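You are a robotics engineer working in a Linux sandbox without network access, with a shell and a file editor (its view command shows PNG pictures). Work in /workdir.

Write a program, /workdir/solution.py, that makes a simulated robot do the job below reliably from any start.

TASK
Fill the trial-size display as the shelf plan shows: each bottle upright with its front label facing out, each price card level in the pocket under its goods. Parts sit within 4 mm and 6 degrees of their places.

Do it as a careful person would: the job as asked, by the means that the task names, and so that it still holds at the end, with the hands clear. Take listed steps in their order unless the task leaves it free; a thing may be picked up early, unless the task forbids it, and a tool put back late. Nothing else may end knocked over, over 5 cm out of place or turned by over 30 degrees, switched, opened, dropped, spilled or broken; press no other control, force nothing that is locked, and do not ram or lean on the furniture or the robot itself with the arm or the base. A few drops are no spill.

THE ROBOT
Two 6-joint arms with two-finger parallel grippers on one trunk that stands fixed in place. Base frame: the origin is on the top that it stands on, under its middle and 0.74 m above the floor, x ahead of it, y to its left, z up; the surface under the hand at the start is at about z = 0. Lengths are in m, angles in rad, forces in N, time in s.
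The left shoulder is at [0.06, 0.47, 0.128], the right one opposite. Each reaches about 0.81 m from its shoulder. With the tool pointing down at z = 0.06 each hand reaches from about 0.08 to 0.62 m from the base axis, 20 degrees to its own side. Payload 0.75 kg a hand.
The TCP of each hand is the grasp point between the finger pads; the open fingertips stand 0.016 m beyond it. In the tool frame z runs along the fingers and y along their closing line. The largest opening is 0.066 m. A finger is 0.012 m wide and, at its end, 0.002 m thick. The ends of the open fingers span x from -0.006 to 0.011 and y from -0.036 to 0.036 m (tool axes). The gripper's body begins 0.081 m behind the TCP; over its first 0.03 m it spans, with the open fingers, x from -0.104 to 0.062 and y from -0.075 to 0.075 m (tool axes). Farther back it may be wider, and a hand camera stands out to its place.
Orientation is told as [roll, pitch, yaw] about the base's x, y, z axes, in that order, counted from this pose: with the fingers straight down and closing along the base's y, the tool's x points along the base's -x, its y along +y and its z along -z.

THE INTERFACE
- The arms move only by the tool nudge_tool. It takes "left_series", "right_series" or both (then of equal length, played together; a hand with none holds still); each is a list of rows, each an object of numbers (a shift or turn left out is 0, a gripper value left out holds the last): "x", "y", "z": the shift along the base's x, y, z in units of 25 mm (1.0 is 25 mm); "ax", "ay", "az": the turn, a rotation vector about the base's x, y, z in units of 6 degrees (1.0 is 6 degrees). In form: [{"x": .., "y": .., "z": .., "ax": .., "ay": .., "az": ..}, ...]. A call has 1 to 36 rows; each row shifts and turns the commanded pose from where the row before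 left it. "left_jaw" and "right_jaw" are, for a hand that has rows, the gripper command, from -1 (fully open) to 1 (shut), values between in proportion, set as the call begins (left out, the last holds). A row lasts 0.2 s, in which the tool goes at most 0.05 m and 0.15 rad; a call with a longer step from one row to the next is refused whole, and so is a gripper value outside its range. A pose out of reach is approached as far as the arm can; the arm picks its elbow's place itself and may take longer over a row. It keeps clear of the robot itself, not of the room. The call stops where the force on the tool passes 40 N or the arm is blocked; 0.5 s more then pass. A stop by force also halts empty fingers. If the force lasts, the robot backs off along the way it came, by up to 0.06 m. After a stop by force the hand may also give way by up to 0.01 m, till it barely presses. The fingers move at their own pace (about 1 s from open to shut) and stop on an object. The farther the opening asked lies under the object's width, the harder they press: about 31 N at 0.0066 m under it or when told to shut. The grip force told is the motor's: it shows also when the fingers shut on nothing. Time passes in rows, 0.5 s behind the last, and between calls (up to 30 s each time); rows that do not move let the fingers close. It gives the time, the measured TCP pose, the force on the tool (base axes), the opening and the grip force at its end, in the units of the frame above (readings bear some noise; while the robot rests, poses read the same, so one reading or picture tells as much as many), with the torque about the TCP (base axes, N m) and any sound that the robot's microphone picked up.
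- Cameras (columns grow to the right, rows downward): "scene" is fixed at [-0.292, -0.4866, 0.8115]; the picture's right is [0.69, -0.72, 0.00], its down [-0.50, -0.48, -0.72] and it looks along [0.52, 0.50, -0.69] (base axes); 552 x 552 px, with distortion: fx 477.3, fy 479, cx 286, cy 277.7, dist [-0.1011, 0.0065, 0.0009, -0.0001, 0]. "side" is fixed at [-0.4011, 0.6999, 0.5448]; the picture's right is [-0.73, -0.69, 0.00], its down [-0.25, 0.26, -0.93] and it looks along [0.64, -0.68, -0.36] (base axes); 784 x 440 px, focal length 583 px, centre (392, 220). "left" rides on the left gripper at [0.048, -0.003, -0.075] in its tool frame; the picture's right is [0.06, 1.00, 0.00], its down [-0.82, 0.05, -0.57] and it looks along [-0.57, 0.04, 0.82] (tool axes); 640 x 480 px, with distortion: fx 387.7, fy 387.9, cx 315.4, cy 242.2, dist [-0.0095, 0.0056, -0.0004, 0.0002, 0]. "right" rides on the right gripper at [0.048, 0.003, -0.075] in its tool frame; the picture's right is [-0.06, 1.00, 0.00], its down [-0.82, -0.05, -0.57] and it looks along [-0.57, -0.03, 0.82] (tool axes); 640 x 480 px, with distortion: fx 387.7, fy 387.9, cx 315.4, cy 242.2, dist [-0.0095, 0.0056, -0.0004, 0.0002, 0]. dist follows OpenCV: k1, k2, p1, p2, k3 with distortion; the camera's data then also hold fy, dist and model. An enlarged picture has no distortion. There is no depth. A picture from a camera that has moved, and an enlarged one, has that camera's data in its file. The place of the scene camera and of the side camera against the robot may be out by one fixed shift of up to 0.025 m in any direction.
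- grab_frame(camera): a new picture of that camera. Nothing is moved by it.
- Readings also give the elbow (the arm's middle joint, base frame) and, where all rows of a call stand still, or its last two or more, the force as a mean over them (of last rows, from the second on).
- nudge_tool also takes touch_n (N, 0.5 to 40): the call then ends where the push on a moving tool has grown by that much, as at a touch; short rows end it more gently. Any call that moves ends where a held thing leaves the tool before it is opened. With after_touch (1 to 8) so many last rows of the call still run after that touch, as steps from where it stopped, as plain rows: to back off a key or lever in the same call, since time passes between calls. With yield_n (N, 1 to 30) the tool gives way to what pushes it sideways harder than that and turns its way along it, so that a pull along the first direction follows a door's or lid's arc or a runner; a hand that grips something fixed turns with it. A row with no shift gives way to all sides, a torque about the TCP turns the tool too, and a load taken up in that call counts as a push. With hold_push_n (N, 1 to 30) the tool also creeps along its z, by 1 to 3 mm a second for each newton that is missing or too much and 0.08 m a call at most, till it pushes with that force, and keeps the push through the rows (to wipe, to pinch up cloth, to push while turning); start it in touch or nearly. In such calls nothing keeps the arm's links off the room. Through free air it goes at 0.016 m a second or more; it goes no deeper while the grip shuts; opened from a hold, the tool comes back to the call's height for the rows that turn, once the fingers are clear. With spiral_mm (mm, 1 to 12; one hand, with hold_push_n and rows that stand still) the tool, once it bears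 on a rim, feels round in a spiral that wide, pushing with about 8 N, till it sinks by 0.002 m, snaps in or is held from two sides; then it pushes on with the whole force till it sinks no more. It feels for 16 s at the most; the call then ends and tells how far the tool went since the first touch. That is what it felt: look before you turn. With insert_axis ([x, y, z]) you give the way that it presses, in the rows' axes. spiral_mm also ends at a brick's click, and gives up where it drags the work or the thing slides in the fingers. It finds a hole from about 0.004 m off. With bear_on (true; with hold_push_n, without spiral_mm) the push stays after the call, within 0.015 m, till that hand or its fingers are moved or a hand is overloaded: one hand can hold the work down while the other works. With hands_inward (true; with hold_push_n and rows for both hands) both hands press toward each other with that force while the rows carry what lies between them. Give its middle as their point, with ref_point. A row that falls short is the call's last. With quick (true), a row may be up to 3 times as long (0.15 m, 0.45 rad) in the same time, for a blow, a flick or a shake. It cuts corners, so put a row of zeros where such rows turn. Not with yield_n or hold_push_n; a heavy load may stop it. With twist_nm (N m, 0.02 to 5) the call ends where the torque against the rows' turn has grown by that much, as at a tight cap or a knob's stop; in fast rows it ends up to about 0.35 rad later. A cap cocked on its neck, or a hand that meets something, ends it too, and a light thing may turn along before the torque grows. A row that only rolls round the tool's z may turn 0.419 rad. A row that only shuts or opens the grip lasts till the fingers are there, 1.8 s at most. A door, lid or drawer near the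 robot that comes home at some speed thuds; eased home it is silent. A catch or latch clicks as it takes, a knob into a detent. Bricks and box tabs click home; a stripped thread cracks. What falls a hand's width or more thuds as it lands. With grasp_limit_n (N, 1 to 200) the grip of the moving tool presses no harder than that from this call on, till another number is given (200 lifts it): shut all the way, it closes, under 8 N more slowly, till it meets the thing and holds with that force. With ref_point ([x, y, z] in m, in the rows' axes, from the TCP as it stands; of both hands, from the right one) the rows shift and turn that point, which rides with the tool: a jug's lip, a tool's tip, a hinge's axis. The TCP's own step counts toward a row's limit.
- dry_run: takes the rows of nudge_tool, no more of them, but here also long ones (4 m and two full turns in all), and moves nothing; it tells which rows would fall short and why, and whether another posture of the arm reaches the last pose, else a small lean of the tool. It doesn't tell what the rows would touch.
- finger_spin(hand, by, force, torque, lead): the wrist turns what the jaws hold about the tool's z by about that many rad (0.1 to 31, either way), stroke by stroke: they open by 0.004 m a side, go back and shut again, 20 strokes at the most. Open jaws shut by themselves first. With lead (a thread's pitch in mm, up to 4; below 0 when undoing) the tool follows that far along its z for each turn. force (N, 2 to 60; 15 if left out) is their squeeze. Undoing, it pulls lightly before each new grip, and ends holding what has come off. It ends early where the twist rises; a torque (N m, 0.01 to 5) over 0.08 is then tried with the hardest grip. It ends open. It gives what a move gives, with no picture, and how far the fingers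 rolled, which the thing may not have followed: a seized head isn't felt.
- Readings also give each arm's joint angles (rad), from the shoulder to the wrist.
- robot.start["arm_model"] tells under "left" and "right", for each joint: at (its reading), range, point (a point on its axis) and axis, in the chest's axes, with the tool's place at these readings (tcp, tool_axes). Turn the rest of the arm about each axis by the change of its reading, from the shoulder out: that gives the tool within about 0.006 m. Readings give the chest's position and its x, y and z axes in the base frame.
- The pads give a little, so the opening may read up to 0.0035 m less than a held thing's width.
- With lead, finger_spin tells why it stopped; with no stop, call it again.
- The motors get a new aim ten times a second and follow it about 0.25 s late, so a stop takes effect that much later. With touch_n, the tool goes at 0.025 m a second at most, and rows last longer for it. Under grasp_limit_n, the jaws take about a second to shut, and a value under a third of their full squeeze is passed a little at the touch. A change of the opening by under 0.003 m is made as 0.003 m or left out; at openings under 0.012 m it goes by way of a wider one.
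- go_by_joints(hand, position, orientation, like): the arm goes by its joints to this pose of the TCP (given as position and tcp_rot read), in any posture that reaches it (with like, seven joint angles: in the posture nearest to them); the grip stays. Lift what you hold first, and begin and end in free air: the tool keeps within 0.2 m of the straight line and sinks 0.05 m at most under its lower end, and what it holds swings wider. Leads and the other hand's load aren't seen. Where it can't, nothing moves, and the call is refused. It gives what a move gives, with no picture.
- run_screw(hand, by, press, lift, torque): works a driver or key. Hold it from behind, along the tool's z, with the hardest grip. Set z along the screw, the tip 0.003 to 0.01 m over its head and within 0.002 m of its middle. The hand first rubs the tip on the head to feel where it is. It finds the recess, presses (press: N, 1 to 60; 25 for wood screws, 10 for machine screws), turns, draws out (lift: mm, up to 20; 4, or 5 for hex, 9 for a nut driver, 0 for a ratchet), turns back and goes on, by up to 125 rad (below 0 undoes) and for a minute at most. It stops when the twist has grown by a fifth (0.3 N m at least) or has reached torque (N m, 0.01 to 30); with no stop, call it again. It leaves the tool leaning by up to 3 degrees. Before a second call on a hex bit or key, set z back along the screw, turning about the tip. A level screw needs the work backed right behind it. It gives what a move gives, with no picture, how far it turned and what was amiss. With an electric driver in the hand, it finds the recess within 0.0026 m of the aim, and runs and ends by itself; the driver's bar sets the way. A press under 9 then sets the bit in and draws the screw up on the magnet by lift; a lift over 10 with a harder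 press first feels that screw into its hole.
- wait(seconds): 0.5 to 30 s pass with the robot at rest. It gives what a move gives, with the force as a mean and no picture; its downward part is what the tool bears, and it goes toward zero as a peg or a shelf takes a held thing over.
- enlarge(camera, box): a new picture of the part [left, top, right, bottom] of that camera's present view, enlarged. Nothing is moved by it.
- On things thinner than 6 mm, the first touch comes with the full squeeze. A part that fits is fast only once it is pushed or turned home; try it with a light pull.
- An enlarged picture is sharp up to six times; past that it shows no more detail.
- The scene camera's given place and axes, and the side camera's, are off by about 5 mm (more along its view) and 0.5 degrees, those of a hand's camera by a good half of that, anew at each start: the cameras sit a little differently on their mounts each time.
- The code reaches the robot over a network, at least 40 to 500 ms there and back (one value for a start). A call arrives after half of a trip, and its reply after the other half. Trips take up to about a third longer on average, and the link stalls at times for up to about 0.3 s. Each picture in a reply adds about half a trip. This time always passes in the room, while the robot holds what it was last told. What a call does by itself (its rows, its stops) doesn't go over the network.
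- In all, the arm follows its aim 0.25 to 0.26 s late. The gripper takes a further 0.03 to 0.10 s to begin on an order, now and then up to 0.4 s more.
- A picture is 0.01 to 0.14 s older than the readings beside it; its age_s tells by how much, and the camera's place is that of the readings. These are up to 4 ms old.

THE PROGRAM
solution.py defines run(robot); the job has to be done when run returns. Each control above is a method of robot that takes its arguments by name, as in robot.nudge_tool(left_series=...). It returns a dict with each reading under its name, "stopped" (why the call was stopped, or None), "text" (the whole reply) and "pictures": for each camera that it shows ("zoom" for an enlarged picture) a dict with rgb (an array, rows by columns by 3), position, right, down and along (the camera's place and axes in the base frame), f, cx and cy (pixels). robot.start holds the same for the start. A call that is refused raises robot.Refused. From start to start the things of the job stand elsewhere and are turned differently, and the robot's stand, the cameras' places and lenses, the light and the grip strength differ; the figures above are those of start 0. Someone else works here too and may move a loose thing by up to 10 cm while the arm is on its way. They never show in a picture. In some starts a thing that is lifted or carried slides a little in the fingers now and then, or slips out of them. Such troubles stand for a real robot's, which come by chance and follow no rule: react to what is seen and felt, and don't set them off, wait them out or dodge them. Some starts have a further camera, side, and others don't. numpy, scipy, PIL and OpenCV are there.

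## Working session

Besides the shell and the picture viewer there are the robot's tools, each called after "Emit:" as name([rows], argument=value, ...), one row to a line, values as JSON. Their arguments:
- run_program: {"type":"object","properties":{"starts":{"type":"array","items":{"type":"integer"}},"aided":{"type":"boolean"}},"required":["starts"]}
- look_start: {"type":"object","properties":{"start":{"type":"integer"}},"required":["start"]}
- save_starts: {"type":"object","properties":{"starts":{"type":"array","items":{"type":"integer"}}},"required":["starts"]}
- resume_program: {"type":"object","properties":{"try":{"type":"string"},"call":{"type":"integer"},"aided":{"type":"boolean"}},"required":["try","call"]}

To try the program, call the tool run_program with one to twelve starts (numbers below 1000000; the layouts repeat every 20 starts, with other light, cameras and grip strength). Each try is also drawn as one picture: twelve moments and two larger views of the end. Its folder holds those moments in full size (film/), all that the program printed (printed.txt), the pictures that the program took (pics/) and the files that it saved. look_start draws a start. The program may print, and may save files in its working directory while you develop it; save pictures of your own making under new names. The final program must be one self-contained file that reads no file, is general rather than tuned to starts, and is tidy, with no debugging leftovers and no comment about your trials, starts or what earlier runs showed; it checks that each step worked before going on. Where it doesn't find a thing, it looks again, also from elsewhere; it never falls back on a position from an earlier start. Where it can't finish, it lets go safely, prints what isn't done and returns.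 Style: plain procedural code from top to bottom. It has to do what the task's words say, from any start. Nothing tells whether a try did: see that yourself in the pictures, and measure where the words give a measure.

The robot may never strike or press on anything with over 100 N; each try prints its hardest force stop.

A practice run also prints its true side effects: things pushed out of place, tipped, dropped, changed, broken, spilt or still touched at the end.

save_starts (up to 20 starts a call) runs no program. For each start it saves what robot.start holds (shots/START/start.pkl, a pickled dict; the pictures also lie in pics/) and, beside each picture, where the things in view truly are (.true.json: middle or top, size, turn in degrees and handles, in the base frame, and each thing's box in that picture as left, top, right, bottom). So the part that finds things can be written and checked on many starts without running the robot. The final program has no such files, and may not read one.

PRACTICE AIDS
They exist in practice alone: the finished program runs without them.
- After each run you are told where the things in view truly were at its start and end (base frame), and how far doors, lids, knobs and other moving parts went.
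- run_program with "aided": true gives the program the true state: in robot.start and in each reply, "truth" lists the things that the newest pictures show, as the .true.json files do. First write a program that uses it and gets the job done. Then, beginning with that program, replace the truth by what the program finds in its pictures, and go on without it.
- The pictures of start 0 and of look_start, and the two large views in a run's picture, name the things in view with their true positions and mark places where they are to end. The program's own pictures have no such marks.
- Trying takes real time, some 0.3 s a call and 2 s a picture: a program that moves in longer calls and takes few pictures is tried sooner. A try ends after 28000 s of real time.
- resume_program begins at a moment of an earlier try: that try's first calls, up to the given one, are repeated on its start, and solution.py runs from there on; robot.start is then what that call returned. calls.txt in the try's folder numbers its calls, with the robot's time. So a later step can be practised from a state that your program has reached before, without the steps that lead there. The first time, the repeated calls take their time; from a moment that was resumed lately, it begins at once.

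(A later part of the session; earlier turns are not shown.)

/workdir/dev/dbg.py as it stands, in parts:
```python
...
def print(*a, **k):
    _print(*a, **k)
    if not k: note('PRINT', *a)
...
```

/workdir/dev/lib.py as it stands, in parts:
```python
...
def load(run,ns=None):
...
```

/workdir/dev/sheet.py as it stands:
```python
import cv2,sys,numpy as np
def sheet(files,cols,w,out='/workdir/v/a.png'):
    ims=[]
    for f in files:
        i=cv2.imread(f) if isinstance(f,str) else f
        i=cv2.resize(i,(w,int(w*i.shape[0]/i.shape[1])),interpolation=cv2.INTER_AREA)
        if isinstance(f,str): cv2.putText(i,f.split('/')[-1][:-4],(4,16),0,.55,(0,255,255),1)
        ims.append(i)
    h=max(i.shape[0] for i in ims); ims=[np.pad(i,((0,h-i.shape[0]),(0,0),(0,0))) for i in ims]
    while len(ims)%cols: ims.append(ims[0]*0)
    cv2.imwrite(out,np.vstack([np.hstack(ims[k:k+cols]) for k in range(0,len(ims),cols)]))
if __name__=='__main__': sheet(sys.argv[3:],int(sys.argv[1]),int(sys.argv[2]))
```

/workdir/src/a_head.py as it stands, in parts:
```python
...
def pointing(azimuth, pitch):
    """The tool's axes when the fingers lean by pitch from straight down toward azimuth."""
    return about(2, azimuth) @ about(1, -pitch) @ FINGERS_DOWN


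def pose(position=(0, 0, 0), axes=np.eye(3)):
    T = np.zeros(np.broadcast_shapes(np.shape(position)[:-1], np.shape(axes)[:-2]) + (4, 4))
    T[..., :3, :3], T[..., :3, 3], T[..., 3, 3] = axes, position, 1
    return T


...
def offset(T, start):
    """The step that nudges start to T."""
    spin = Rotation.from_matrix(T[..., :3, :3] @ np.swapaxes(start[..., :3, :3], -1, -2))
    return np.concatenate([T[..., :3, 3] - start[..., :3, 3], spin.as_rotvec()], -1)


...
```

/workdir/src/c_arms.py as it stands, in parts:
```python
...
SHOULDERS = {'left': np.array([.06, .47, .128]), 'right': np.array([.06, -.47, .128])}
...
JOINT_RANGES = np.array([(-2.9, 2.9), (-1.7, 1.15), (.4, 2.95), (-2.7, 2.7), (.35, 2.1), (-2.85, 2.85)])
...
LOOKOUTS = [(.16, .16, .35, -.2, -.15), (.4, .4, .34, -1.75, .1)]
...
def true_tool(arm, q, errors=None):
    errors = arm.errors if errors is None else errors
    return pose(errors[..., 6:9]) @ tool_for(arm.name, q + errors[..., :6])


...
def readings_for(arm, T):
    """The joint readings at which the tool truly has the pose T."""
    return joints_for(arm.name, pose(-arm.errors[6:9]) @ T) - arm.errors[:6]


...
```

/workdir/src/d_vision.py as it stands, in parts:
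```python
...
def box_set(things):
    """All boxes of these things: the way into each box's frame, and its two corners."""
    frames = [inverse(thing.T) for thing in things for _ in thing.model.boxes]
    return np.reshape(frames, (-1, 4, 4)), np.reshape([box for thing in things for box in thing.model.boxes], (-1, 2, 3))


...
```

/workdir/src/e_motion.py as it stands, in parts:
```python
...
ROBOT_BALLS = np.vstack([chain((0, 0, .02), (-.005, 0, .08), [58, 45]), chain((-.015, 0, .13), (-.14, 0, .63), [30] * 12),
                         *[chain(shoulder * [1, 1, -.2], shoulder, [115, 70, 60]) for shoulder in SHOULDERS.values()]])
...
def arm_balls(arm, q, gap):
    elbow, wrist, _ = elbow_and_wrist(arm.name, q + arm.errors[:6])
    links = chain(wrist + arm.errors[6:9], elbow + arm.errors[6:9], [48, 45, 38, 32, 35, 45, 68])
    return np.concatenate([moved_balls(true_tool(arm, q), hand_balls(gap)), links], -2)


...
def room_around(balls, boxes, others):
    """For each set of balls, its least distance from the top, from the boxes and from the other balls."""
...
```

View /workdir/start0/pics/000_scene.png

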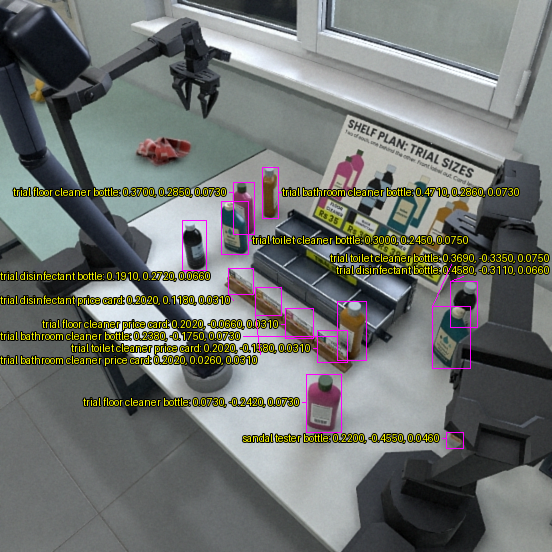

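```bash
cd /workdir && ls runs/009_start1 | head -30; ls runs/009_start1/film; sed -n 1,60p runs/009_start1/printed.txt | cut -c1-220; cat runs/009_start1/log.txt 2>/dev/null | head -50 | cut -c1-220
```

```text
calls.txt
film
film.png
im001.jpg
im002.jpg
im003.jpg
im004.jpg
im005.jpg
im006.jpg
im007.jpg
im008.jpg
im009.jpg
im010.jpg
im011.jpg
im012.jpg
im013.jpg
im014.jpg
im015.jpg
im016.jpg
im017.jpg
im018.jpg
im019.jpg
im020.jpg
im021.jpg
im022.jpg
im023.jpg
im024.jpg
im025.jpg
im026.jpg
im027.jpg
00_0s.png
01_49s.png
02_126s.png
03_197s.png
04_309s.png
05_587s.png
06_726s.png
07_997s.png
08_1228s.png
09_1512s.png
10_2069s.png
11_2259s.png
the right arm stopped: stopped in row 4 (right hand): the force on the tool passed its limit at 40 N (the readings are from after the stop); the commanded pose is now the measured one
the left arm stopped: stopped in row 5 (left hand): the force on the tool passed its limit at 40 N (the readings are from after the stop); the commanded pose is now the measured one
the left arm stopped: stopped in row 4 (left hand): the force on the tool passed its limit at 40 N (the readings are from after the stop); the commanded pose is now the measured one
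the left arm stopped: stopped in row 4 (left hand): the force on the tool passed its limit at 43 N (the readings are from after the stop); the commanded pose is now the measured one
the left arm stopped: stopped in row 5 (left hand): the force on the tool passed its limit at 40 N (the readings are from after the stop); the commanded pose is now the measured one
the left arm stopped: stopped in row 5 (left hand): the force on the tool passed its limit at 42 N (the readings are from after the stop); the commanded pose is now the measured one
the right arm stopped: out of reach
no free way for the right arm
no free way for the left arm
the trial disinfectant bottle is not where it was
the trial bathroom cleaner bottle is not where it was
no free way for the right arm
no free way for the left arm
the trial disinfectant bottle is not where it was
the trial bathroom cleaner bottle is not where it was
no free way for the right arm
no free way for the left arm
the trial disinfectant bottle is not where it was
the trial bathroom cleaner bottle is not where it was
cpu 41 pics 200 calls 1297 time 2258.5
37 frame [-11.9  -4.6   0.    0.    0.    0.1] [np.True_, np.True_, np.True_, np.True_, np.True_, np.True_, np.True_, np.True_]
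37 CARRY call 18 trial floor cleaner price card right cost 4.1 [190.2 -70.3   5.5] -> [268.8 110.8  11.3] az 90 pitch 22 cpu 0.0
43    fingers 66.0 -> 66.0 0.1
50    settle 1 [-12.4  -0.8  -7.9  -0.4   0.5   0.7] [ 2.1  1.1  1.8  0.1 -0.5  0.6] [-3.0, -5.5, -2.4]
50  measure 9 trial floor cleaner price card free [0. 0. 0. 0. 0. 0.] tilt 2 cam [ 4.4  1.5  1.5 -0.1 -0.5 -0.1] [164.  142.5]
53    fingers 22.0 -> 22.5 0.1
56    settle 2 [ 8.5  3.6 25.   0.2 -1.2  0.2] [-0.1 -0.7 -0.2 -0.5 -0.2 -0.1] [-3.8, -6.4, -1.1]
58    settle 1 [-0.1 -0.7 21.8 -0.5 -0.2 -0.1] [1.4 0.3 0.8 0.5 0.3 0. ] [0.5, 1.7, 3.6]
68    settle 6 [1.4 0.3 3.8 0.5 0.3 0. ] [ 1.   1.1  0.7  0.4 -0.1 -0.2] [4.0, 7.9, -1.1]
69    fingers 0.0 -> 0.0 32.2
80    settle 0 [ 0.2  0.1  0.1  0.1  0.  -0.3] [ 0.2  0.1  0.1  0.1  0.  -0.3] [-7.0, -16.3, -3.0]
80  measure 10 trial floor cleaner price card held [ 2.  -0.1  0.1 -0.1 -0.   0.3] tilt 1 cam [ 0.6  0.4  1.4  0.  -0.1 -0.1] [101.   91.5]
90    settle 6 [ 2.2  0.  15.2 -0.  -0.  -0. ] [ 0.7 -0.4  1.3 -0.  -0.1 -0.3] [0.1, -0.9, -5.6]
102  measure 11 trial floor cleaner price card held [-1.5 -0.8  1.3 -0.4  0.4 -0.6] tilt 1 cam [ 0.8  1.   1.   0.1 -0.2 -0. ] [102.   92.2]
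112    settle 6 [ 0.2  0.   8.2 -0.   0.  -1. ] [-1.  -0.6 -9.3 -0.3 -0.3  0. ] [8.4, 18.2, 0.3]
121    settle 6 [-1.  -0.6 -1.3 -0.3 -0.3  0. ] [ 0.3  0.8  2.5  0.4 -0.2  0.1] [-5.4, -11.4, -2.5]
128    fingers 22.0 -> 22.0 0.0
133    fingers 66.0 -> 66.0 0.0
133 CARRY call 72 trial floor cleaner price card left cost 2.8 [270.  111.2  29.9] -> [268.8 110.8  11.3] az 90 pitch 7 cpu 0.0
142    fingers 66.0 -> 66.0 0.0
149    settle 1 [0.7 4.  0.1 0.7 0.6 0.5] [ 0.1 -3.   0.  -0.4 -0.4 -0.1] [0.5, -0.4, 1.6]
149  measure 15 trial floor cleaner price card free [-1.   1.6 -4.4 -1.1  0.2  0.4] tilt 24 cam [ 1.9 -0.9  0.9 -0.1 -0.3  0.1] [85.  79.4]
152    fingers 22.0 -> 21.7 0.1
156    settle 2 [ 1.  -5.7 24.5  0.7 -0.7 -0.5] [-0.8 -0.9 -0.5 -0.1  0.1  0.1] [-3.5, 4.9, 0.4]
158    settle 1 [-0.8 -0.9 21.5 -0.1  0.1  0.1] [-0.2  0.9  0.9 -0.1 -0.3 -0.1] [0.3, -1.2, 2.9]
165    settle 5 [-0.2  0.9  3.9 -0.1 -0.3 -0.1] [-0.  -0.   0.1 -0.3  0.1  0.2] [1.7, -2.0, -3.4]
167    fingers 0.0 -> 0.0 32.4
181    settle 6 [-4.1 -2.3  1.9 -0.5 -0.   0.1] [ 1.   0.5  0.8  0.2 -0.   0. ] [0.4, 0.0, -4.5]
181  measure 19 trial floor cleaner price card held [ 0.2 -0.6  0.4 -0.2  0.  -0. ] tilt 24 cam [ 2.2 -0.8  0.7 -0.2 -0.3  0.1] [89.  69.4]
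186    settle 3 [ 1.2  0.  16.2  0.   0.   0. ] [ 0.6  0.1  0.2  0.1  0.2 -0.1] [0.0, -1.6, 1.1]
193  measure 20 trial floor cleaner price card held [-0.   0.2 -0.3 -0.2 -0.3  0.1] tilt 24 cam [ 2.3 -0.8  0.4 -0.1 -0.3 -0. ] [63.  45.1]
195    settle 1 [ 0.2  1.  -0.8  0.  -0.   0. ] [ 0.3  0.  -0.1 -0.3  0.3  0. ] [-4.1, 6.0, -1.8]
204    settle 6 [ 0.3  0.   7.9 -0.3  0.3  0. ] [-0.6  0.5 -1.3 -0.1  0.1 -0. ] [4.4, -8.6, -0.3]
211    fingers 22.0 -> 22.0 0.1
216    fingers 66.0 -> 65.8 0.1
216 CARRY call 120 trial floor cleaner price card left cost 2.9 [269.1 109.2  24.4] -> [268.8 110.8  11.3] az 90 pitch 7 cpu 0.0
224    fingers 66.0 -> 65.8 0.1
225    settle 0 [ 0.4  1.2 -1.5  0.1 -0.   0.4] [ 0.4  1.2 -1.5  0.1 -0.   0.4] [5.1, -9.2, 0.3]
225  measure 24 trial floor cleaner price card free [-0.2 -0.4  0.1  1.   0.4  0.2] tilt 22 cam [ 1.9 -1.   0.7 -0.1 -0.3  0.1] [81.  75.4]
228    fingers 22.0 -> 22.0 0.1
234    settle 3 [ 1.3  3.3 18.7 -0.9 -0.8  0.4] [-0.4 -0.8 -0.6  0.  -0.2 -0.2] [1.0, -3.0, 0.9]
237    settle 2 [-0.4 -0.8 21.4  0.  -0.2 -0.2] [-0.   1.2 -1.6 -0.3  0.1  0.4] [0.7, -2.3, 2.3]
246    settle 6 [-0.   1.2  1.4 -0.3  0.1  0.4] [-0.7 -0.7  1.1 -0.3  0.2  0.1] [-2.0, 3.6, -1.7]
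248    fingers 0.0 -> 0.0 31.8
262    settle 6 [-2.9 -1.1 -1.1  0.3  0.1 -0.2] [ 1.  -0.5  0.1 -0.2  0.1 -0.1] [-1.7, 4.7, -0.5]
262  measure 28 trial floor cleaner price card held [ 0.3 -0.3  1.1  0.2 -0.1  0.1] tilt 22 cam [ 2.1 -0.9  0.7 -0.1 -0.3  0.1] [91.  68.9]
272    settle 6 [ 1.2 -1.  16.2 -0.   0.  -0. ] [ 0.4  0.  -0.1 -0.1 -0.   0. ] [5.1, -6.8, -0.7]
287  measure 29 trial floor cleaner price card held [ 0.   0.8  0.3  0.4  0.1 -0. ] tilt 22 cam [ 2.3 -0.4  0.4 -0.1 -0.3 -0. ] [63.  42.1]
289    settle 1 [0.2 0.  2.2 0.  0.  0. ] [-0.2  0.6  0.2  0.2 -0.3 -0. ] [1.8, -1.8, -0.1]
294    settle 3 [-0.2  0.6  8.2  0.2 -0.3 -0. ] [ 0.  -0.1 -0.7 -0.1  0.1  0.1] [-2.1, 1.2, 0.4]
```

View /workdir/runs/009_start1/film.png

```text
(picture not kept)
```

```bash
cd /workdir && grep -n "CARRY\|PRINT\|SOUND" runs/009_start1/log.txt | cut -c1-170 | head -80
```

```text
2:37 CARRY call 18 trial floor cleaner price card right cost 4.1 [190.2 -70.3   5.5] -> [268.8 110.8  11.3] az 90 pitch 22 cpu 0.0
19:133 CARRY call 72 trial floor cleaner price card left cost 2.8 [270.  111.2  29.9] -> [268.8 110.8  11.3] az 90 pitch 7 cpu 0.0
36:216 CARRY call 120 trial floor cleaner price card left cost 2.9 [269.1 109.2  24.4] -> [268.8 110.8  11.3] az 90 pitch 7 cpu 0.0
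53:306 CARRY call 175 trial floor cleaner price card left cost 2.9 [268.9 107.9  24. ] -> [268.8 110.8  11.3] az 90 pitch 7 cpu 0.0
70:387 CARRY call 225 trial floor cleaner price card left cost 2.9 [268.8 107.8  25. ] -> [268.8 110.8  11.3] az 90 pitch 7 cpu 0.0
87:469 CARRY call 275 trial floor cleaner price card left cost 2.9 [269.2 109.1  25.2] -> [268.8 110.8  11.3] az 90 pitch 7 cpu 0.0
104:550 CARRY call 324 trial disinfectant price card right cost 3.3 [190.  113.7   5.5] -> [268.9  20.8  11.3] az 90 pitch 15 cpu 0.0
123:664 CARRY call 394 trial toilet cleaner price card right cost 2.7 [ 190.4 -162.3    5.5] -> [269.  -69.2  11.3] az 90 pitch -0 cpu 0.0
142:763 CARRY call 456 trial bathroom cleaner price card right cost 2.7 [190.1  21.7   5.5] -> [ 269.1 -159.2   11.3] az 90 pitch -0 cpu 0.0
161:862 CARRY call 517 trial floor cleaner bottle left cost 0.9 [381.8 206.9   0. ] -> [385.3 110.9  71.2] az -75 pitch 7 cpu 1.8
180:978 CARRY call 585 trial disinfectant bottle left cost 2.0 [ 95.8 238.5   0. ] -> [385.4  20.9  71.2] az -60 pitch 22 cpu 0.0
181:986 CARRY call 586 trial toilet cleaner bottle right cost 1.6 [ 348.5 -282.1    0. ] -> [385.5 -69.1  71.2] az 45 pitch 15 cpu 0.0
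200:1093 CARRY call 653 trial toilet cleaner bottle right cost 1.8 [384.2 -65.1  72. ] -> [385.5 -69.1  71.2] az 45 pitch 22 cpu 0.0
219:1195 CARRY call 721 trial bathroom cleaner bottle right cost 0.9 [ 286.5 -297.2    0. ] -> [ 385.6 -159.1   71.2] az 90 pitch 7 cpu 1.0
238:1318 CARRY call 790 trial bathroom cleaner bottle right cost 1.1 [ 383.3 -157.1   72. ] -> [ 385.6 -159.1   71.2] az 75 pitch 7 cpu 0.0
257:1427 CARRY call 862 trial bathroom cleaner bottle right cost 1.1 [ 381.3 -157.1   72. ] -> [ 385.6 -159.1   71.2] az 75 pitch 7 cpu 0.0
276:1513 CARRY call 920 trial disinfectant bottle left cost 2.0 [ 95.8 238.5   0. ] -> [385.4  20.9  71.2] az -60 pitch 22 cpu 0.0
295:1631 CARRY call 989 trial floor cleaner bottle right cost 4.9 [ 180.5 -296.3    0. ] -> [317.3 110.8  41. ] az 60 pitch 38 cpu 0.0
314:1745 CARRY call 1059 trial disinfectant bottle right cost 2.1 [ 460.6 -319.     0. ] -> [317.4  20.8  41. ] az 45 pitch 22 cpu 0.0
325:1797 CARRY call 1085 trial toilet cleaner bottle left cost 2.6 [281.8 237.8   0. ] -> [317.5 -69.2  41. ] az -60 pitch 22 cpu 0.0
344:1904 CARRY call 1150 trial bathroom cleaner bottle left cost 4.4 [538.8 256.1   0. ] -> [120. -34.   0.] az 30 pitch -7 cpu 1.4
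355:1968 CARRY call 1179 trial disinfectant bottle right cost 2.0 [ 450.8 -321.2   19.9] -> [317.4  20.8  41. ] az 45 pitch 22 cpu 0.0
359:1986 CARRY call 1185 trial bathroom cleaner bottle left cost 4.4 [538.  259.6  25.6] -> [120. -49.   0.] az -150 pitch 15 cpu 1.5
363:2003 CARRY call 1191 trial disinfectant bottle right cost 2.1 [ 452.6 -320.     0. ] -> [317.4  20.8  41. ] az 45 pitch 22 cpu 0.0
374:2050 CARRY call 1214 trial bathroom cleaner bottle left cost 4.3 [537.8 260.1   0. ] -> [120.  -4.   0.] az 45 pitch -7 cpu 1.5
385:2092 CARRY call 1231 trial disinfectant bottle right cost 2.0 [ 451.5 -319.2   26.1] -> [317.4  20.8  41. ] az 45 pitch 22 cpu 0.0
389:2111 CARRY call 1238 trial bathroom cleaner bottle left cost 4.2 [537.7 260.8  35.9] -> [120. -64.   0.] az -45 pitch 15 cpu 1.4
393:2128 CARRY call 1244 trial disinfectant bottle right cost 2.1 [ 451.6 -319.     0. ] -> [317.4  20.8  41. ] az 45 pitch 22 cpu 0.0
404:2164 CARRY call 1260 trial bathroom cleaner bottle left cost 4.3 [536.8 260.1   0. ] -> [120. -19.   0.] az 30 pitch -7 cpu 1.8
415:2215 CARRY call 1282 trial disinfectant bottle right cost 2.0 [ 447.8 -320.2   24.4] -> [317.4  20.8  41. ] az 45 pitch 22 cpu 0.0
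419:2234 CARRY call 1289 trial bathroom cleaner bottle left cost 4.3 [534.8 262.3  27.8] -> [120. -64.   0.] az -150 pitch 15 cpu 1.6
```

```bash
cd /workdir && ls start0 start0/pics shots | head -60; python3 - <<'E'
import json,glob
for f in glob.glob('/workdir/shots/0/pics/*true.json')[:1]:
    d=json.load(open(f)); print(json.dumps(d)[:900])
names=set()
for f in glob.glob('/workdir/shots/*/pics/*true.json'):
    d=json.load(open(f))
    for t in (d if isinstance(d,list) else d.get('things',[])): names.add((t['name'],tuple(sorted(t))))
for n in sorted(names): print(n)
E
```

```text
shots:
0
1
10
11
12
13
14
15
16
17
18
19
2
3
4
5
6
7
8
9

start0:
pics

start0/pics:
000_left.json
000_left.png
000_right.json
000_right.png
000_scene.json
000_scene.png
000_side.json
000_side.png
{"time_s": 0.0, "things": [{"name": "trial floor cleaner bottle", "centre": [0.073, -0.242, 0.073], "size": [0.056, 0.034, 0.146], "yaw": 119.0, "tilt": 0, "foot_top_z": [0.0, 0.146], "box": [535, 247, 558, 306]}, {"name": "trial floor cleaner bottle", "centre": [0.37, 0.285, 0.073], "size": [0.056, 0.034, 0.146], "yaw": 94.0, "tilt": 0, "foot_top_z": [0.0, 0.146], "box": [222, 280, 240, 353]}, {"name": "trial floor cleaner price card", "centre": [0.202, -0.066, 0.031], "size": [0.078, 0.001, 0.051], "yaw": -90.0, "tilt": 2, "foot_top_z": [0.005, 0.056], "box": [421, 276, 449, 306]}, {"name": "trial disinfectant bottle", "centre": [0.191, 0.272, 0.066], "size": [0.045, 0.045, 0.132], "yaw": 12.0, "tilt": 0, "foot_top_z": [0.0, 0.132], "box": [275, 313, 311, 404]}, {"name": "trial disinfectant bottle", "centre": [0.458, -0.311, 0.066], "size": [0.045, 0.045, 0.132], "yaw": 177.0, "tilt": 
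('green spray cap', ('box', 'centre', 'foot_top_z', 'name', 'size', 'tilt', 'yaw'))
('green spray cap', ('centre', 'foot_top_z', 'name', 'size', 'tilt', 'yaw'))
('lavender tester bottle', ('box', 'centre', 'foot_top_z', 'name', 'size', 'tilt', 'yaw'))
('lavender tester bottle', ('centre', 'foot_top_z', 'name', 'size', 'tilt', 'yaw'))
('lime tester bottle', ('box', 'centre', 'foot_top_z', 'name', 'size', 'tilt', 'yaw'))
('lime tester bottle', ('centre', 'foot_top_z', 'name', 'size', 'tilt', 'yaw'))
('orange spray cap', ('box', 'centre', 'foot_top_z', 'name', 'size', 'tilt', 'yaw'))
('orange spray cap', ('centre', 'foot_top_z', 'name', 'size', 'tilt', 'yaw'))
('purple spray cap', ('box', 'centre', 'foot_top_z', 'name', 'size', 'tilt', 'yaw'))
('purple spray cap', ('centre', 'foot_top_z', 'name', 'size', 'tilt', 'yaw'))
('sandal tester bottle', ('box', 'centre', 'foot_top_z', 'name', 'size', 'tilt', 'yaw'))
('sandal tester bottle', ('centre', 'foot_top_z', 'name', 'size', 'tilt', 'yaw'))
('shelf plan', ('box', 'centre', 'foot_top_z', 'name', 'size', 'tilt', 'yaw'))
('trial bathroom cleaner bottle', ('box', 'centre', 'foot_top_z', 'name', 'size', 'tilt', 'yaw'))
('trial bathroom cleaner bottle', ('centre', 'foot_top_z', 'name', 'size', 'tilt', 'yaw'))
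('trial bathroom cleaner price card', ('box', 'centre', 'foot_top_z', 'name', 'size', 'tilt', 'yaw'))
('trial bathroom cleaner price card', ('centre', 'foot_top_z', 'name', 'size', 'tilt', 'yaw'))
('trial disinfectant bottle', ('box', 'centre', 'foot_top_z', 'name', 'size', 'tilt', 'yaw'))
('trial disinfectant bottle', ('centre', 'foot_top_z', 'name', 'size', 'tilt', 'yaw'))
('trial disinfectant price card', ('box', 'centre', 'foot_top_z', 'name', 'size', 'tilt', 'yaw'))
('trial disinfectant price card', ('centre', 'foot_top_z', 'name', 'size', 'tilt', 'yaw'))
('trial floor cleaner bottle', ('box', 'centre', 'foot_top_z', 'name', 'size', 'tilt', 'yaw'))
('trial floor cleaner bottle', ('centre', 'foot_top_z', 'name', 'size', 'tilt', 'yaw'))
('trial floor cleaner price card', ('box', 'centre', 'foot_top_z', 'name', 'size', 'tilt', 'yaw'))
('trial floor cleaner price card', ('centre', 'foot_top_z', 'name', 'size', 'tilt', 'yaw'))
('trial toilet cleaner bottle', ('box', 'centre', 'foot_top_z', 'name', 'size', 'tilt', 'yaw'))
('trial toilet cleaner bottle', ('centre', 'foot_top_z', 'name', 'size', 'tilt', 'yaw'))
('trial toilet cleaner price card', ('box', 'centre', 'foot_top_z', 'name', 'size', 'tilt', 'yaw'))
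('trial toilet cleaner price card', ('centre', 'foot_top_z', 'name', 'size', 'tilt', 'yaw'))
```

View /workdir/start0/pics/000_side.png

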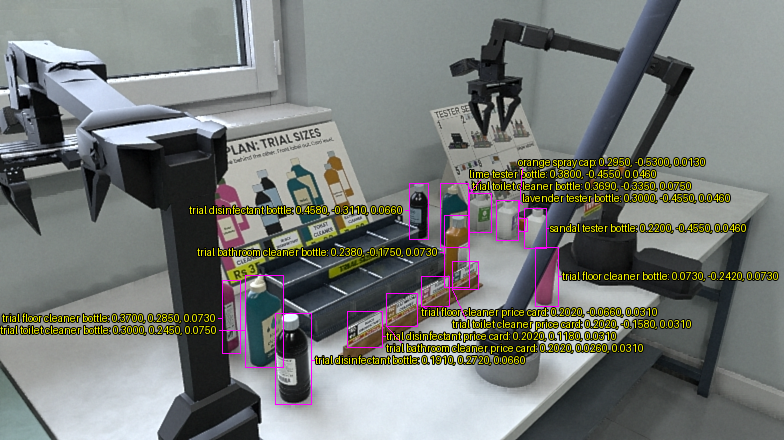

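```bash
cd /workdir && ls v pics | head -40; ls runs/012_start40 | head -40; cat dev/lay.py; python3 - <<'E'
import json,glob
for f in glob.glob('/workdir/shots/*/pics/*true.json'):
    d=json.load(open(f))
    for t in d['things']:
        if t['name']=='shelf plan': print(f,t)
E
```

```text
pics:

v:
a.png
b.png
sc0.png
sc12.png
sc18.png
sc6.png
calls.txt
film
film.png
im001.jpg
im002.jpg
im003.jpg
im004.jpg
im005.jpg
im006.jpg
im007.jpg
im008.jpg
im009.jpg
im010.jpg
log.pkl
log.txt
pics
printed.txt
solution.py
import json,glob,numpy as np,pickle
def layout(s):
    T={}
    for f in glob.glob(f'/workdir/shots/{s%20}/pics/*.true.json'):
        d=json.load(open(f)); d=d if isinstance(d,list) else d.get('things',d)
        for t in d: T[(t['name'],tuple(t.get('centre',t.get('middle',[]))))]=t
    return list(T.values())
/workdir/shots/3/pics/000_side.true.json {'name': 'shelf plan', 'centre': [0.569, 0.086, 0.133], 'size': [0.42, 0.193, 0.265], 'yaw': -90.0, 'tilt': 0, 'foot_top_z': [0.0, 0.265], 'box': [228, 164, 352, 299]}
/workdir/shots/3/pics/000_scene.true.json {'name': 'shelf plan', 'centre': [0.569, 0.086, 0.133], 'size': [0.42, 0.193, 0.265], 'yaw': -90.0, 'tilt': 0, 'foot_top_z': [0.0, 0.265], 'box': [61, 125, 275, 340]}
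/workdir/shots/3/pics/000_right.true.json {'name': 'shelf plan', 'centre': [0.569, 0.086, 0.133], 'size': [0.42, 0.193, 0.265], 'yaw': -90.0, 'tilt': 0, 'foot_top_z': [0.0, 0.265], 'box': [399, 237, 641, 487]}
/workdir/shots/3/pics/000_left.true.json {'name': 'shelf plan', 'centre': [0.569, 0.086, 0.133], 'size': [0.42, 0.193, 0.265], 'yaw': -90.0, 'tilt': 0, 'foot_top_z': [0.0, 0.265], 'box': [96, 271, 579, 486]}
/workdir/shots/5/pics/000_side.true.json {'name': 'shelf plan', 'centre': [0.571, 0.137, 0.133], 'size': [0.42, 0.193, 0.265], 'yaw': -80.0, 'tilt': 0, 'foot_top_z': [0.0, 0.265], 'box': [400, 140, 580, 298]}
/workdir/shots/5/pics/000_scene.true.json {'name': 'shelf plan', 'centre': [0.571, 0.137, 0.133], 'size': [0.42, 0.193, 0.265], 'yaw': -80.0, 'tilt': 0, 'foot_top_z': [0.0, 0.265], 'box': [184, 131, 367, 255]}
/workdir/shots/5/pics/000_right.true.json {'name': 'shelf plan', 'centre': [0.571, 0.137, 0.133], 'size': [0.42, 0.193, 0.265], 'yaw': -80.0, 'tilt': 0, 'foot_top_z': [0.0, 0.265], 'box': [324, 205, 641, 487]}
/workdir/shots/5/pics/000_left.true.json {'name': 'shelf plan', 'centre': [0.571, 0.137, 0.133], 'size': [0.42, 0.193, 0.265], 'yaw': -80.0, 'tilt': 0, 'foot_top_z': [0.0, 0.265], 'box': [69, 242, 531, 486]}
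/workdir/shots/17/pics/000_side.true.json {'name': 'shelf plan', 'centre': [0.56, 0.185, 0.133], 'size': [0.42, 0.193, 0.265], 'yaw': -95.0, 'tilt': 0, 'foot_top_z': [0.0, 0.265], 'box': [256, 180, 356, 276]}
/workdir/shots/17/pics/000_scene.true.json {'name': 'shelf plan', 'centre': [0.56, 0.185, 0.133], 'size': [0.42, 0.193, 0.265], 'yaw': -95.0, 'tilt': 0, 'foot_top_z': [0.0, 0.265], 'box': [353, 185, 572, 512]}
/workdir/shots/17/pics/000_right.true.json {'name': 'shelf plan', 'centre': [0.56, 0.185, 0.133], 'size': [0.42, 0.193, 0.265], 'yaw': -95.0, 'tilt': 0, 'foot_top_z': [0.0, 0.265], 'box': [329, 240, 641, 487]}
/workdir/shots/17/pics/000_left.true.json {'name': 'shelf plan', 'centre': [0.56, 0.185, 0.133], 'size': [0.42, 0.193, 0.265], 'yaw': -95.0, 'tilt': 0, 'foot_top_z': [0.0, 0.265], 'box': [-10, 163, 407, 487]}
/workdir/shots/9/pics/000_side.true.json {'name': 'shelf plan', 'centre': [0.56, 0.082, 0.133], 'size': [0.42, 0.193, 0.265], 'yaw': -97.0, 'tilt': 0, 'foot_top_z': [0.0, 0.265], 'box': [73, 102, 305, 364]}
/workdir/shots/9/pics/000_scene.true.json {'name': 'shelf plan', 'centre': [0.56, 0.082, 0.133], 'size': [0.42, 0.193, 0.265], 'yaw': -97.0, 'tilt': 0, 'foot_top_z': [0.0, 0.265], 'box': [305, 151, 474, 314]}
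/workdir/shots/9/pics/000_right.true.json {'name': 'shelf plan', 'centre': [0.56, 0.082, 0.133], 'size': [0.42, 0.193, 0.265], 'yaw': -97.0, 'tilt': 0, 'foot_top_z': [0.0, 0.265], 'box': [372, 208, 641, 487]}
/workdir/shots/9/pics/000_left.true.json {'name': 'shelf plan', 'centre': [0.56, 0.082, 0.133], 'size': [0.42, 0.193, 0.265], 'yaw': -97.0, 'tilt': 0, 'foot_top_z': [0.0, 0.265], 'box': [-10, 219, 518, 486]}
/workdir/shots/2/pics/000_side.true.json {'name': 'shelf plan', 'centre': [0.59, 0.03, 0.133], 'size': [0.42, 0.193, 0.265], 'yaw': -86.0, 'tilt': 0, 'foot_top_z': [0.0, 0.265], 'box': [571, 120, 770, 440]}
/workdir/shots/2/pics/000_scene.true.json {'name': 'shelf plan', 'centre': [0.59, 0.03, 0.133], 'size': [0.42, 0.193, 0.265], 'yaw': -86.0, 'tilt': 0, 'foot_top_z': [0.0, 0.265], 'box': [347, 159, 519, 355]}
/workdir/shots/2/pics/000_right.true.json {'name': 'shelf plan', 'centre': [0.59, 0.03, 0.133], 'size': [0.42, 0.193, 0.265], 'yaw': -86.0, 'tilt': 0, 'foot_top_z': [0.0, 0.265], 'box': [359, 260, 641, 487]}
/workdir/shots/2/pics/000_left.true.json {'name': 'shelf plan', 'centre': [0.59, 0.03, 0.133], 'size': [0.42, 0.193, 0.265], 'yaw': -86.0, 'tilt': 0, 'foot_top_z': [0.0, 0.265], 'box': [-10, 204, 529, 486]}
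/workdir/shots/11/pics/000_side.true.json {'name': 'shelf plan', 'centre': [0.565, 0.08, 0.133], 'size': [0.42, 0.193, 0.265], 'yaw': -90.0, 'tilt': 0, 'foot_top_z': [0.0, 0.265], 'box': [277, 169, 375, 281]}
/workdir/shots/11/pics/000_scene.true.json {'name': 'shelf plan', 'centre': [0.565, 0.08, 0.133], 'size': [0.42, 0.193, 0.265], 'yaw': -90.0, 'tilt': 0, 'foot_top_z': [0.0, 0.265], 'box': [43, 195, 265, 523]}
/workdir/shots/11/pics/000_right.true.json {'name': 'shelf plan', 'centre': [0.565, 0.08, 0.133], 'size': [0.42, 0.193, 0.265], 'yaw': -90.0, 'tilt': 0, 'foot_top_z': [0.0, 0.265], 'box': [339, 214, 641, 487]}
/workdir/shots/11/pics/000_left.true.json {'name': 'shelf plan', 'centre': [0.565, 0.08, 0.133], 'size': [0.42, 0.193, 0.265], 'yaw': -90.0, 'tilt': 0, 'foot_top_z': [0.0, 0.265], 'box': [82, 292, 548, 486]}
/workdir/shots/13/pics/000_side.true.json {'name': 'shelf plan', 'centre': [0.603, 0.08, 0.133], 'size': [0.42, 0.193, 0.265], 'yaw': -90.0, 'tilt': 0, 'foot_top_z': [0.0, 0.265], 'box': [445, 138, 593, 290]}
/workdir/shots/13/pics/000_scene.true.json {'name': 'shelf plan', 'centre': [0.603, 0.08, 0.133], 'size': [0.42, 0.193, 0.265], 'yaw': -90.0, 'tilt': 0, 'foot_top_z': [0.0, 0.265], 'box': [354, 57, 577, 289]}
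/workdir/shots/13/pics/000_right.true.json {'name': 'shelf plan', 'centre': [0.603, 0.08, 0.133], 'size': [0.42, 0.193, 0.265], 'yaw': -90.0, 'tilt': 0, 'foot_top_z': [0.0, 0.265], 'box': [372, 247, 641, 487]}
/workdir/shots/13/pics/000_left.true.json {'name': 'shelf plan', 'centre': [0.603, 0.08, 0.133], 'size': [0.42, 0.193, 0.265], 'yaw': -90.0, 'tilt': 0, 'foot_top_z': [0.0, 0.265], 'box': [71, 235, 561, 486]}
/workdir/shots/14/pics/000_side.true.json {'name': 'shelf plan', 'centre': [0.546, 0.08, 0.133], 'size': [0.42, 0.193, 0.265], 'yaw': -87.0, 'tilt': 0, 'foot_top_z': [0.0, 0.265], 'box': [526, 101, 742, 399]}
/workdir/shots/14/pics/000_scene.true.json {'name': 'shelf plan', 'centre': [0.546, 0.08, 0.133], 'size': [0.42, 0.193, 0.265], 'yaw': -87.0, 'tilt': 0, 'foot_top_z': [0.0, 0.265], 'box': [213, 101, 403, 242]}
/workdir/shots/14/pics/000_right.true.json {'name': 'shelf plan', 'centre': [0.546, 0.08, 0.133], 'size': [0.42, 0.193, 0.265], 'yaw': -87.0, 'tilt': 0, 'foot_top_z': [0.0, 0.265], 'box': [399, 170, 641, 487]}
/workdir/shots/14/pics/000_left.true.json {'name': 'shelf plan', 'centre': [0.546, 0.08, 0.133], 'size': [0.42, 0.193, 0.265], 'yaw': -87.0, 'tilt': 0, 'foot_top_z': [0.0, 0.265], 'box': [52, 268, 553, 486]}
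/workdir/shots/19/pics/000_side.true.json {'name': 'shelf plan', 'centre': [0.592, 0.072, 0.133], 'size': [0.42, 0.193, 0.265], 'yaw': -85.0, 'tilt': 0, 'foot_top_z': [0.0, 0.265], 'box': [176, 134, 349, 287]}
/workdir/shots/19/pics/000_scene.true.json {'name': 'shelf plan', 'centre': [0.592, 0.072, 0.133], 'size': [0.42, 0.193, 0.265], 'yaw': -85.0, 'tilt': 0, 'foot_top_z': [0.0, 0.265], 'box': [351, 151, 553, 340]}
/workdir/shots/19/pics/000_right.true.json {'name': 'shelf plan', 'centre': [0.592, 0.072, 0.133], 'size': [0.42, 0.193, 0.265], 'yaw': -85.0, 'tilt': 0, 'foot_top_z': [0.0, 0.265], 'box': [355, 240, 641, 487]}
/workdir/shots/19/pics/000_left.true.json {'name': 'shelf plan', 'centre': [0.592, 0.072, 0.133], 'size': [0.42, 0.193, 0.265], 'yaw': -85.0, 'tilt': 0, 'foot_top_z': [0.0, 0.265], 'box': [60, 200, 562, 486]}
/workdir/shots/10/pics/000_side.true.json {'name': 'shelf plan', 'centre': [0.552, 0.07, 0.133], 'size': [0.42, 0.193, 0.265], 'yaw': -91.0, 'tilt': 0, 'foot_top_z': [0.0, 0.265], 'box': [484, 59, 678, 347]}
/workdir/shots/10/pics/000_scene.true.json {'name': 'shelf plan', 'centre': [0.552, 0.07, 0.133], 'size': [0.42, 0.193, 0.265], 'yaw': -91.0, 'tilt': 0, 'foot_top_z': [0.0, 0.265], 'box': [223, 115, 434, 269]}
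/workdir/shots/10/pics/000_right.true.json {'name': 'shelf plan', 'centre': [0.552, 0.07, 0.133], 'size': [0.42, 0.193, 0.265], 'yaw': -91.0, 'tilt': 0, 'foot_top_z': [0.0, 0.265], 'box': [328, 208, 641, 487]}
/workdir/shots/10/pics/000_left.true.json {'name': 'shelf plan', 'centre': [0.552, 0.07, 0.133], 'size': [0.42, 0.193, 0.265], 'yaw': -91.0, 'tilt': 0, 'foot_top_z': [0.0, 0.265], 'box': [-10, 218, 520, 486]}
/workdir/shots/18/pics/000_side.true.json {'name': 'shelf plan', 'centre': [0.564, 0.07, 0.133], 'size': [0.42, 0.193, 0.265], 'yaw': -88.0, 'tilt': 0, 'foot_top_z': [0.0, 0.265], 'box': [487, 144, 704, 350]}
/workdir/shots/18/pics/000_scene.true.json {'name': 'shelf plan', 'centre': [0.564, 0.07, 0.133], 'size': [0.42, 0.193, 0.265], 'yaw': -88.0, 'tilt': 0, 'foot_top_z': [0.0, 0.265], 'box': [71, 151, 241, 349]}
/workdir/shots/18/pics/000_right.true.json {'name': 'shelf plan', 'centre': [0.564, 0.07, 0.133], 'size': [0.42, 0.193, 0.265], 'yaw': -88.0, 'tilt': 0, 'foot_top_z': [0.0, 0.265], 'box': [366, 218, 641, 487]}
/workdir/shots/18/pics/000_left.true.json {'name': 'shelf plan', 'centre': [0.564, 0.07, 0.133], 'size': [0.42, 0.193, 0.265], 'yaw': -88.0, 'tilt': 0, 'foot_top_z': [0.0, 0.265], 'box': [-10, 224, 501, 486]}
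/workdir/shots/15/pics/000_side.true.json {'name': 'shelf plan', 'centre': [0.584, 0.091, 0.133], 'size': [0.42, 0.193, 0.265], 'yaw': -89.0, 'tilt': 0, 'foot_top_z': [0.0, 0.265], 'box': [233, 179, 367, 291]}
/workdir/shots/15/pics/000_scene.true.json {'name': 'shelf plan', 'centre': [0.584, 0.091, 0.133], 'size': [0.42, 0.193, 0.265], 'yaw': -89.0, 'tilt': 0, 'foot_top_z': [0.0, 0.265], 'box': [22, 223, 216, 512]}
/workdir/shots/15/pics/000_right.true.json {'name': 'shelf plan', 'centre': [0.584, 0.091, 0.133], 'size': [0.42, 0.193, 0.265], 'yaw': -89.0, 'tilt': 0, 'foot_top_z': [0.0, 0.265], 'box': [363, 231, 641, 487]}
/workdir/shots/15/pics/000_left.true.json {'name': 'shelf plan', 'centre': [0.584, 0.091, 0.133], 'size': [0.42, 0.193, 0.265], 'yaw': -89.0, 'tilt': 0, 'foot_top_z': [0.0, 0.265], 'box': [58, 205, 534, 486]}
/workdir/shots/12/pics/000_side.true.json {'name': 'shelf plan', 'centre': [0.596, 0.088, 0.133], 'size': [0.42, 0.193, 0.265], 'yaw': -94.0, 'tilt': 0, 'foot_top_z': [0.0, 0.265], 'box': [466, 133, 691, 331]}
/workdir/shots/12/pics/000_scene.true.json {'name': 'shelf plan', 'centre': [0.596, 0.088, 0.133], 'size': [0.42, 0.193, 0.265], 'yaw': -94.0, 'tilt': 0, 'foot_top_z': [0.0, 0.265], 'box': [50, 140, 241, 338]}
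/workdir/shots/12/pics/000_right.true.json {'name': 'shelf plan', 'centre': [0.596, 0.088, 0.133], 'size': [0.42, 0.193, 0.265], 'yaw': -94.0, 'tilt': 0, 'foot_top_z': [0.0, 0.265], 'box': [370, 231, 641, 487]}
/workdir/shots/12/pics/000_left.true.json {'name': 'shelf plan', 'centre': [0.596, 0.088, 0.133], 'size': [0.42, 0.193, 0.265], 'yaw': -94.0, 'tilt': 0, 'foot_top_z': [0.0, 0.265], 'box': [81, 214, 587, 486]}
```

```bash
cd /workdir && python3 -c "
import cv2
a=cv2.imread('shots/13/pics/000_left.png'); b=cv2.imread('runs/012_start40/im005.jpg')
import numpy as np
cv2.imwrite('v/a.png',np.hstack([a,b]))"
```

```text
(no output)
```

View /workdir/v/a.png

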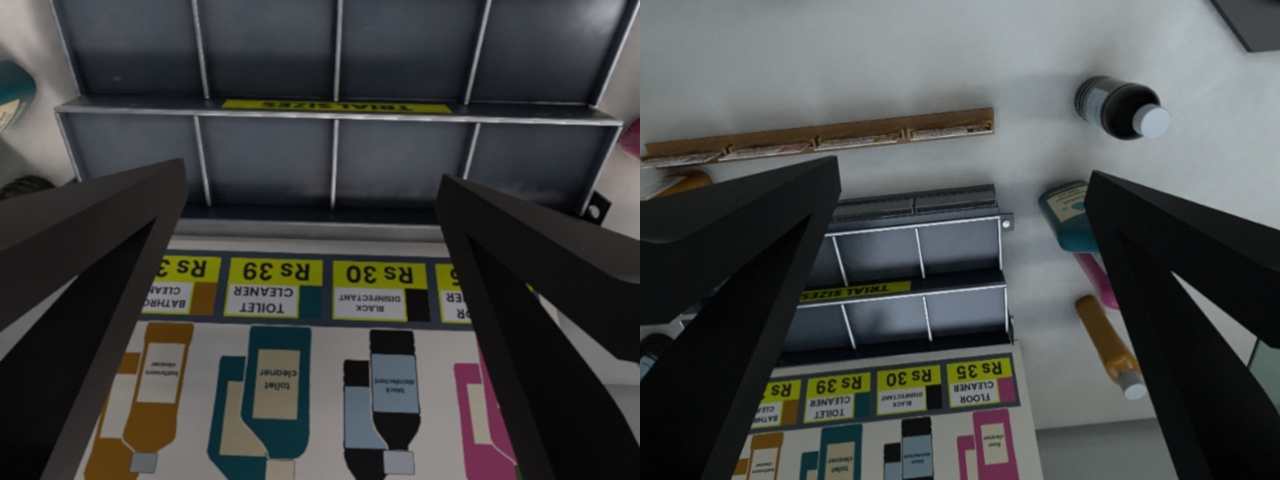

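```bash
cd /workdir/dev && python3 - <<'E'
from lib import *
L=pickle.load(open('/workdir/runs/009_start1/log.pkl','rb'))
seen={}
for d in L[-60:]:
    for t in d['truth']:
        if 'card' in t['name']: seen[t['name']]=t
for t in seen.values(): print(t['name'],t['centre'],t['yaw'],t['tilt'],t['foot_top_z'])
print(L[0]['truth'][0])
for y0 in (-.02,.08,.13,.18):
  for name in SHOULDERS:
    arm=Record(name=name,side=1 if name=='left' else -1,errors=np.zeros(15))
    for x,y,z,az,p in LOOKOUTS:
        T=pose((x,y0+arm.side*y,z),pointing(arm.side*az,p)); q=readings_for(arm,T); c=np.clip(q,*JOINT_RANGES.T); U=true_tool(arm,c)
        print(y0,name,q,offset(U,T)*([1e3]*3+[57]*3), '%.3f'%room_around(arm_balls(arm,c,.066),box_set([]),ROBOT_BALLS))
E
```

```text
trial floor cleaner price card [0.281, 0.114, 0.051] -90.0 23 [0.012, 0.089]
trial disinfectant price card [0.28, 0.026, 0.038] -91.0 0 [0.012, 0.063]
trial toilet cleaner price card [0.28, -0.066, 0.038] -90.0 3 [0.012, 0.063]
trial bathroom cleaner price card [0.28, -0.154, 0.038] -90.0 1 [0.012, 0.063]
{'name': 'trial floor cleaner bottle', 'centre': [0.192, -0.292, 0.073], 'size': [0.056, 0.034, 0.146], 'yaw': -101.0, 'tilt': 0, 'foot_top_z': [0.0, 0.146]}
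-0.02 left [-1.2   0.09  1.04 -0.15  2.08 -1.07] [ 0. -0.  0.  0.  0.  0.] 0.178
-0.02 left [-0.2   0.04  1.14 -0.11  1.96  1.51] [ 0.  0. -0.  0.  0.  0.] 0.178
-0.02 right [ 1.16 -0.04  1.21  0.14  2.06  1.02] [ 0. -0.  0.  0. -0. -0.] 0.178
-0.02 right [ 0.09  0.02  1.16  0.11  1.96 -1.62] [-0.  0.  0. -0.  0.  0.] 0.178
0.08 left [-1.07 -0.23  1.41 -0.13  2.05 -0.92] [ 0. -0.  0. -0. -0.  0.] 0.178
0.08 left [ 0.09  0.02  1.16 -0.11  1.98  1.8 ] [ 0.  0. -0.  0. -0. -0.] 0.178
0.08 right [1.26 0.37 0.64 0.16 2.21 1.15] [ 4.76 20.63 -0.19  5.83 -1.35 -0.82] 0.178
0.08 right [ 0.36  0.11  1.05  0.11  1.96 -1.35] [-0. -0.  0. -0.  0.  0.] 0.178
0.13 left [-0.96 -0.36  1.53 -0.12  2.08 -0.82] [ 0. -0.  0. -0. -0.  0.] 0.178
0.13 left [ 0.23  0.05  1.13 -0.1   2.    1.94] [ 0.  0.  0.  0. -0. -0.] 0.178
0.13 right [1.29 0.64 0.2  0.19 2.37 1.22] [  3.53  34.42 -61.85   3.72   0.69  -2.31] 0.154
0.13 right [ 0.48  0.19  0.93  0.1   1.98 -1.22] [-0. -0. -0.  0. -0.  0.] 0.178
0.18 left [-0.81 -0.48  1.62 -0.1   2.12 -0.66] [ 3.15 -3.68 -0.52 -1.04 -0.91  0.13] 0.178
0.18 left [ 0.36  0.11  1.05 -0.1   2.03  2.07] [ 0.  0.  0. -0.  0. -0.] 0.178
0.18 right [1.32 0.69 0.2  0.18 2.31 1.24] [ -6.41  -6.14 -85.88   0.79   1.07  -1.86] 0.139
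0.18 right [ 0.59  0.32  0.75  0.1   2.03 -1.11] [ 0. -0.  0. -0.  0. -0.] 0.178
```

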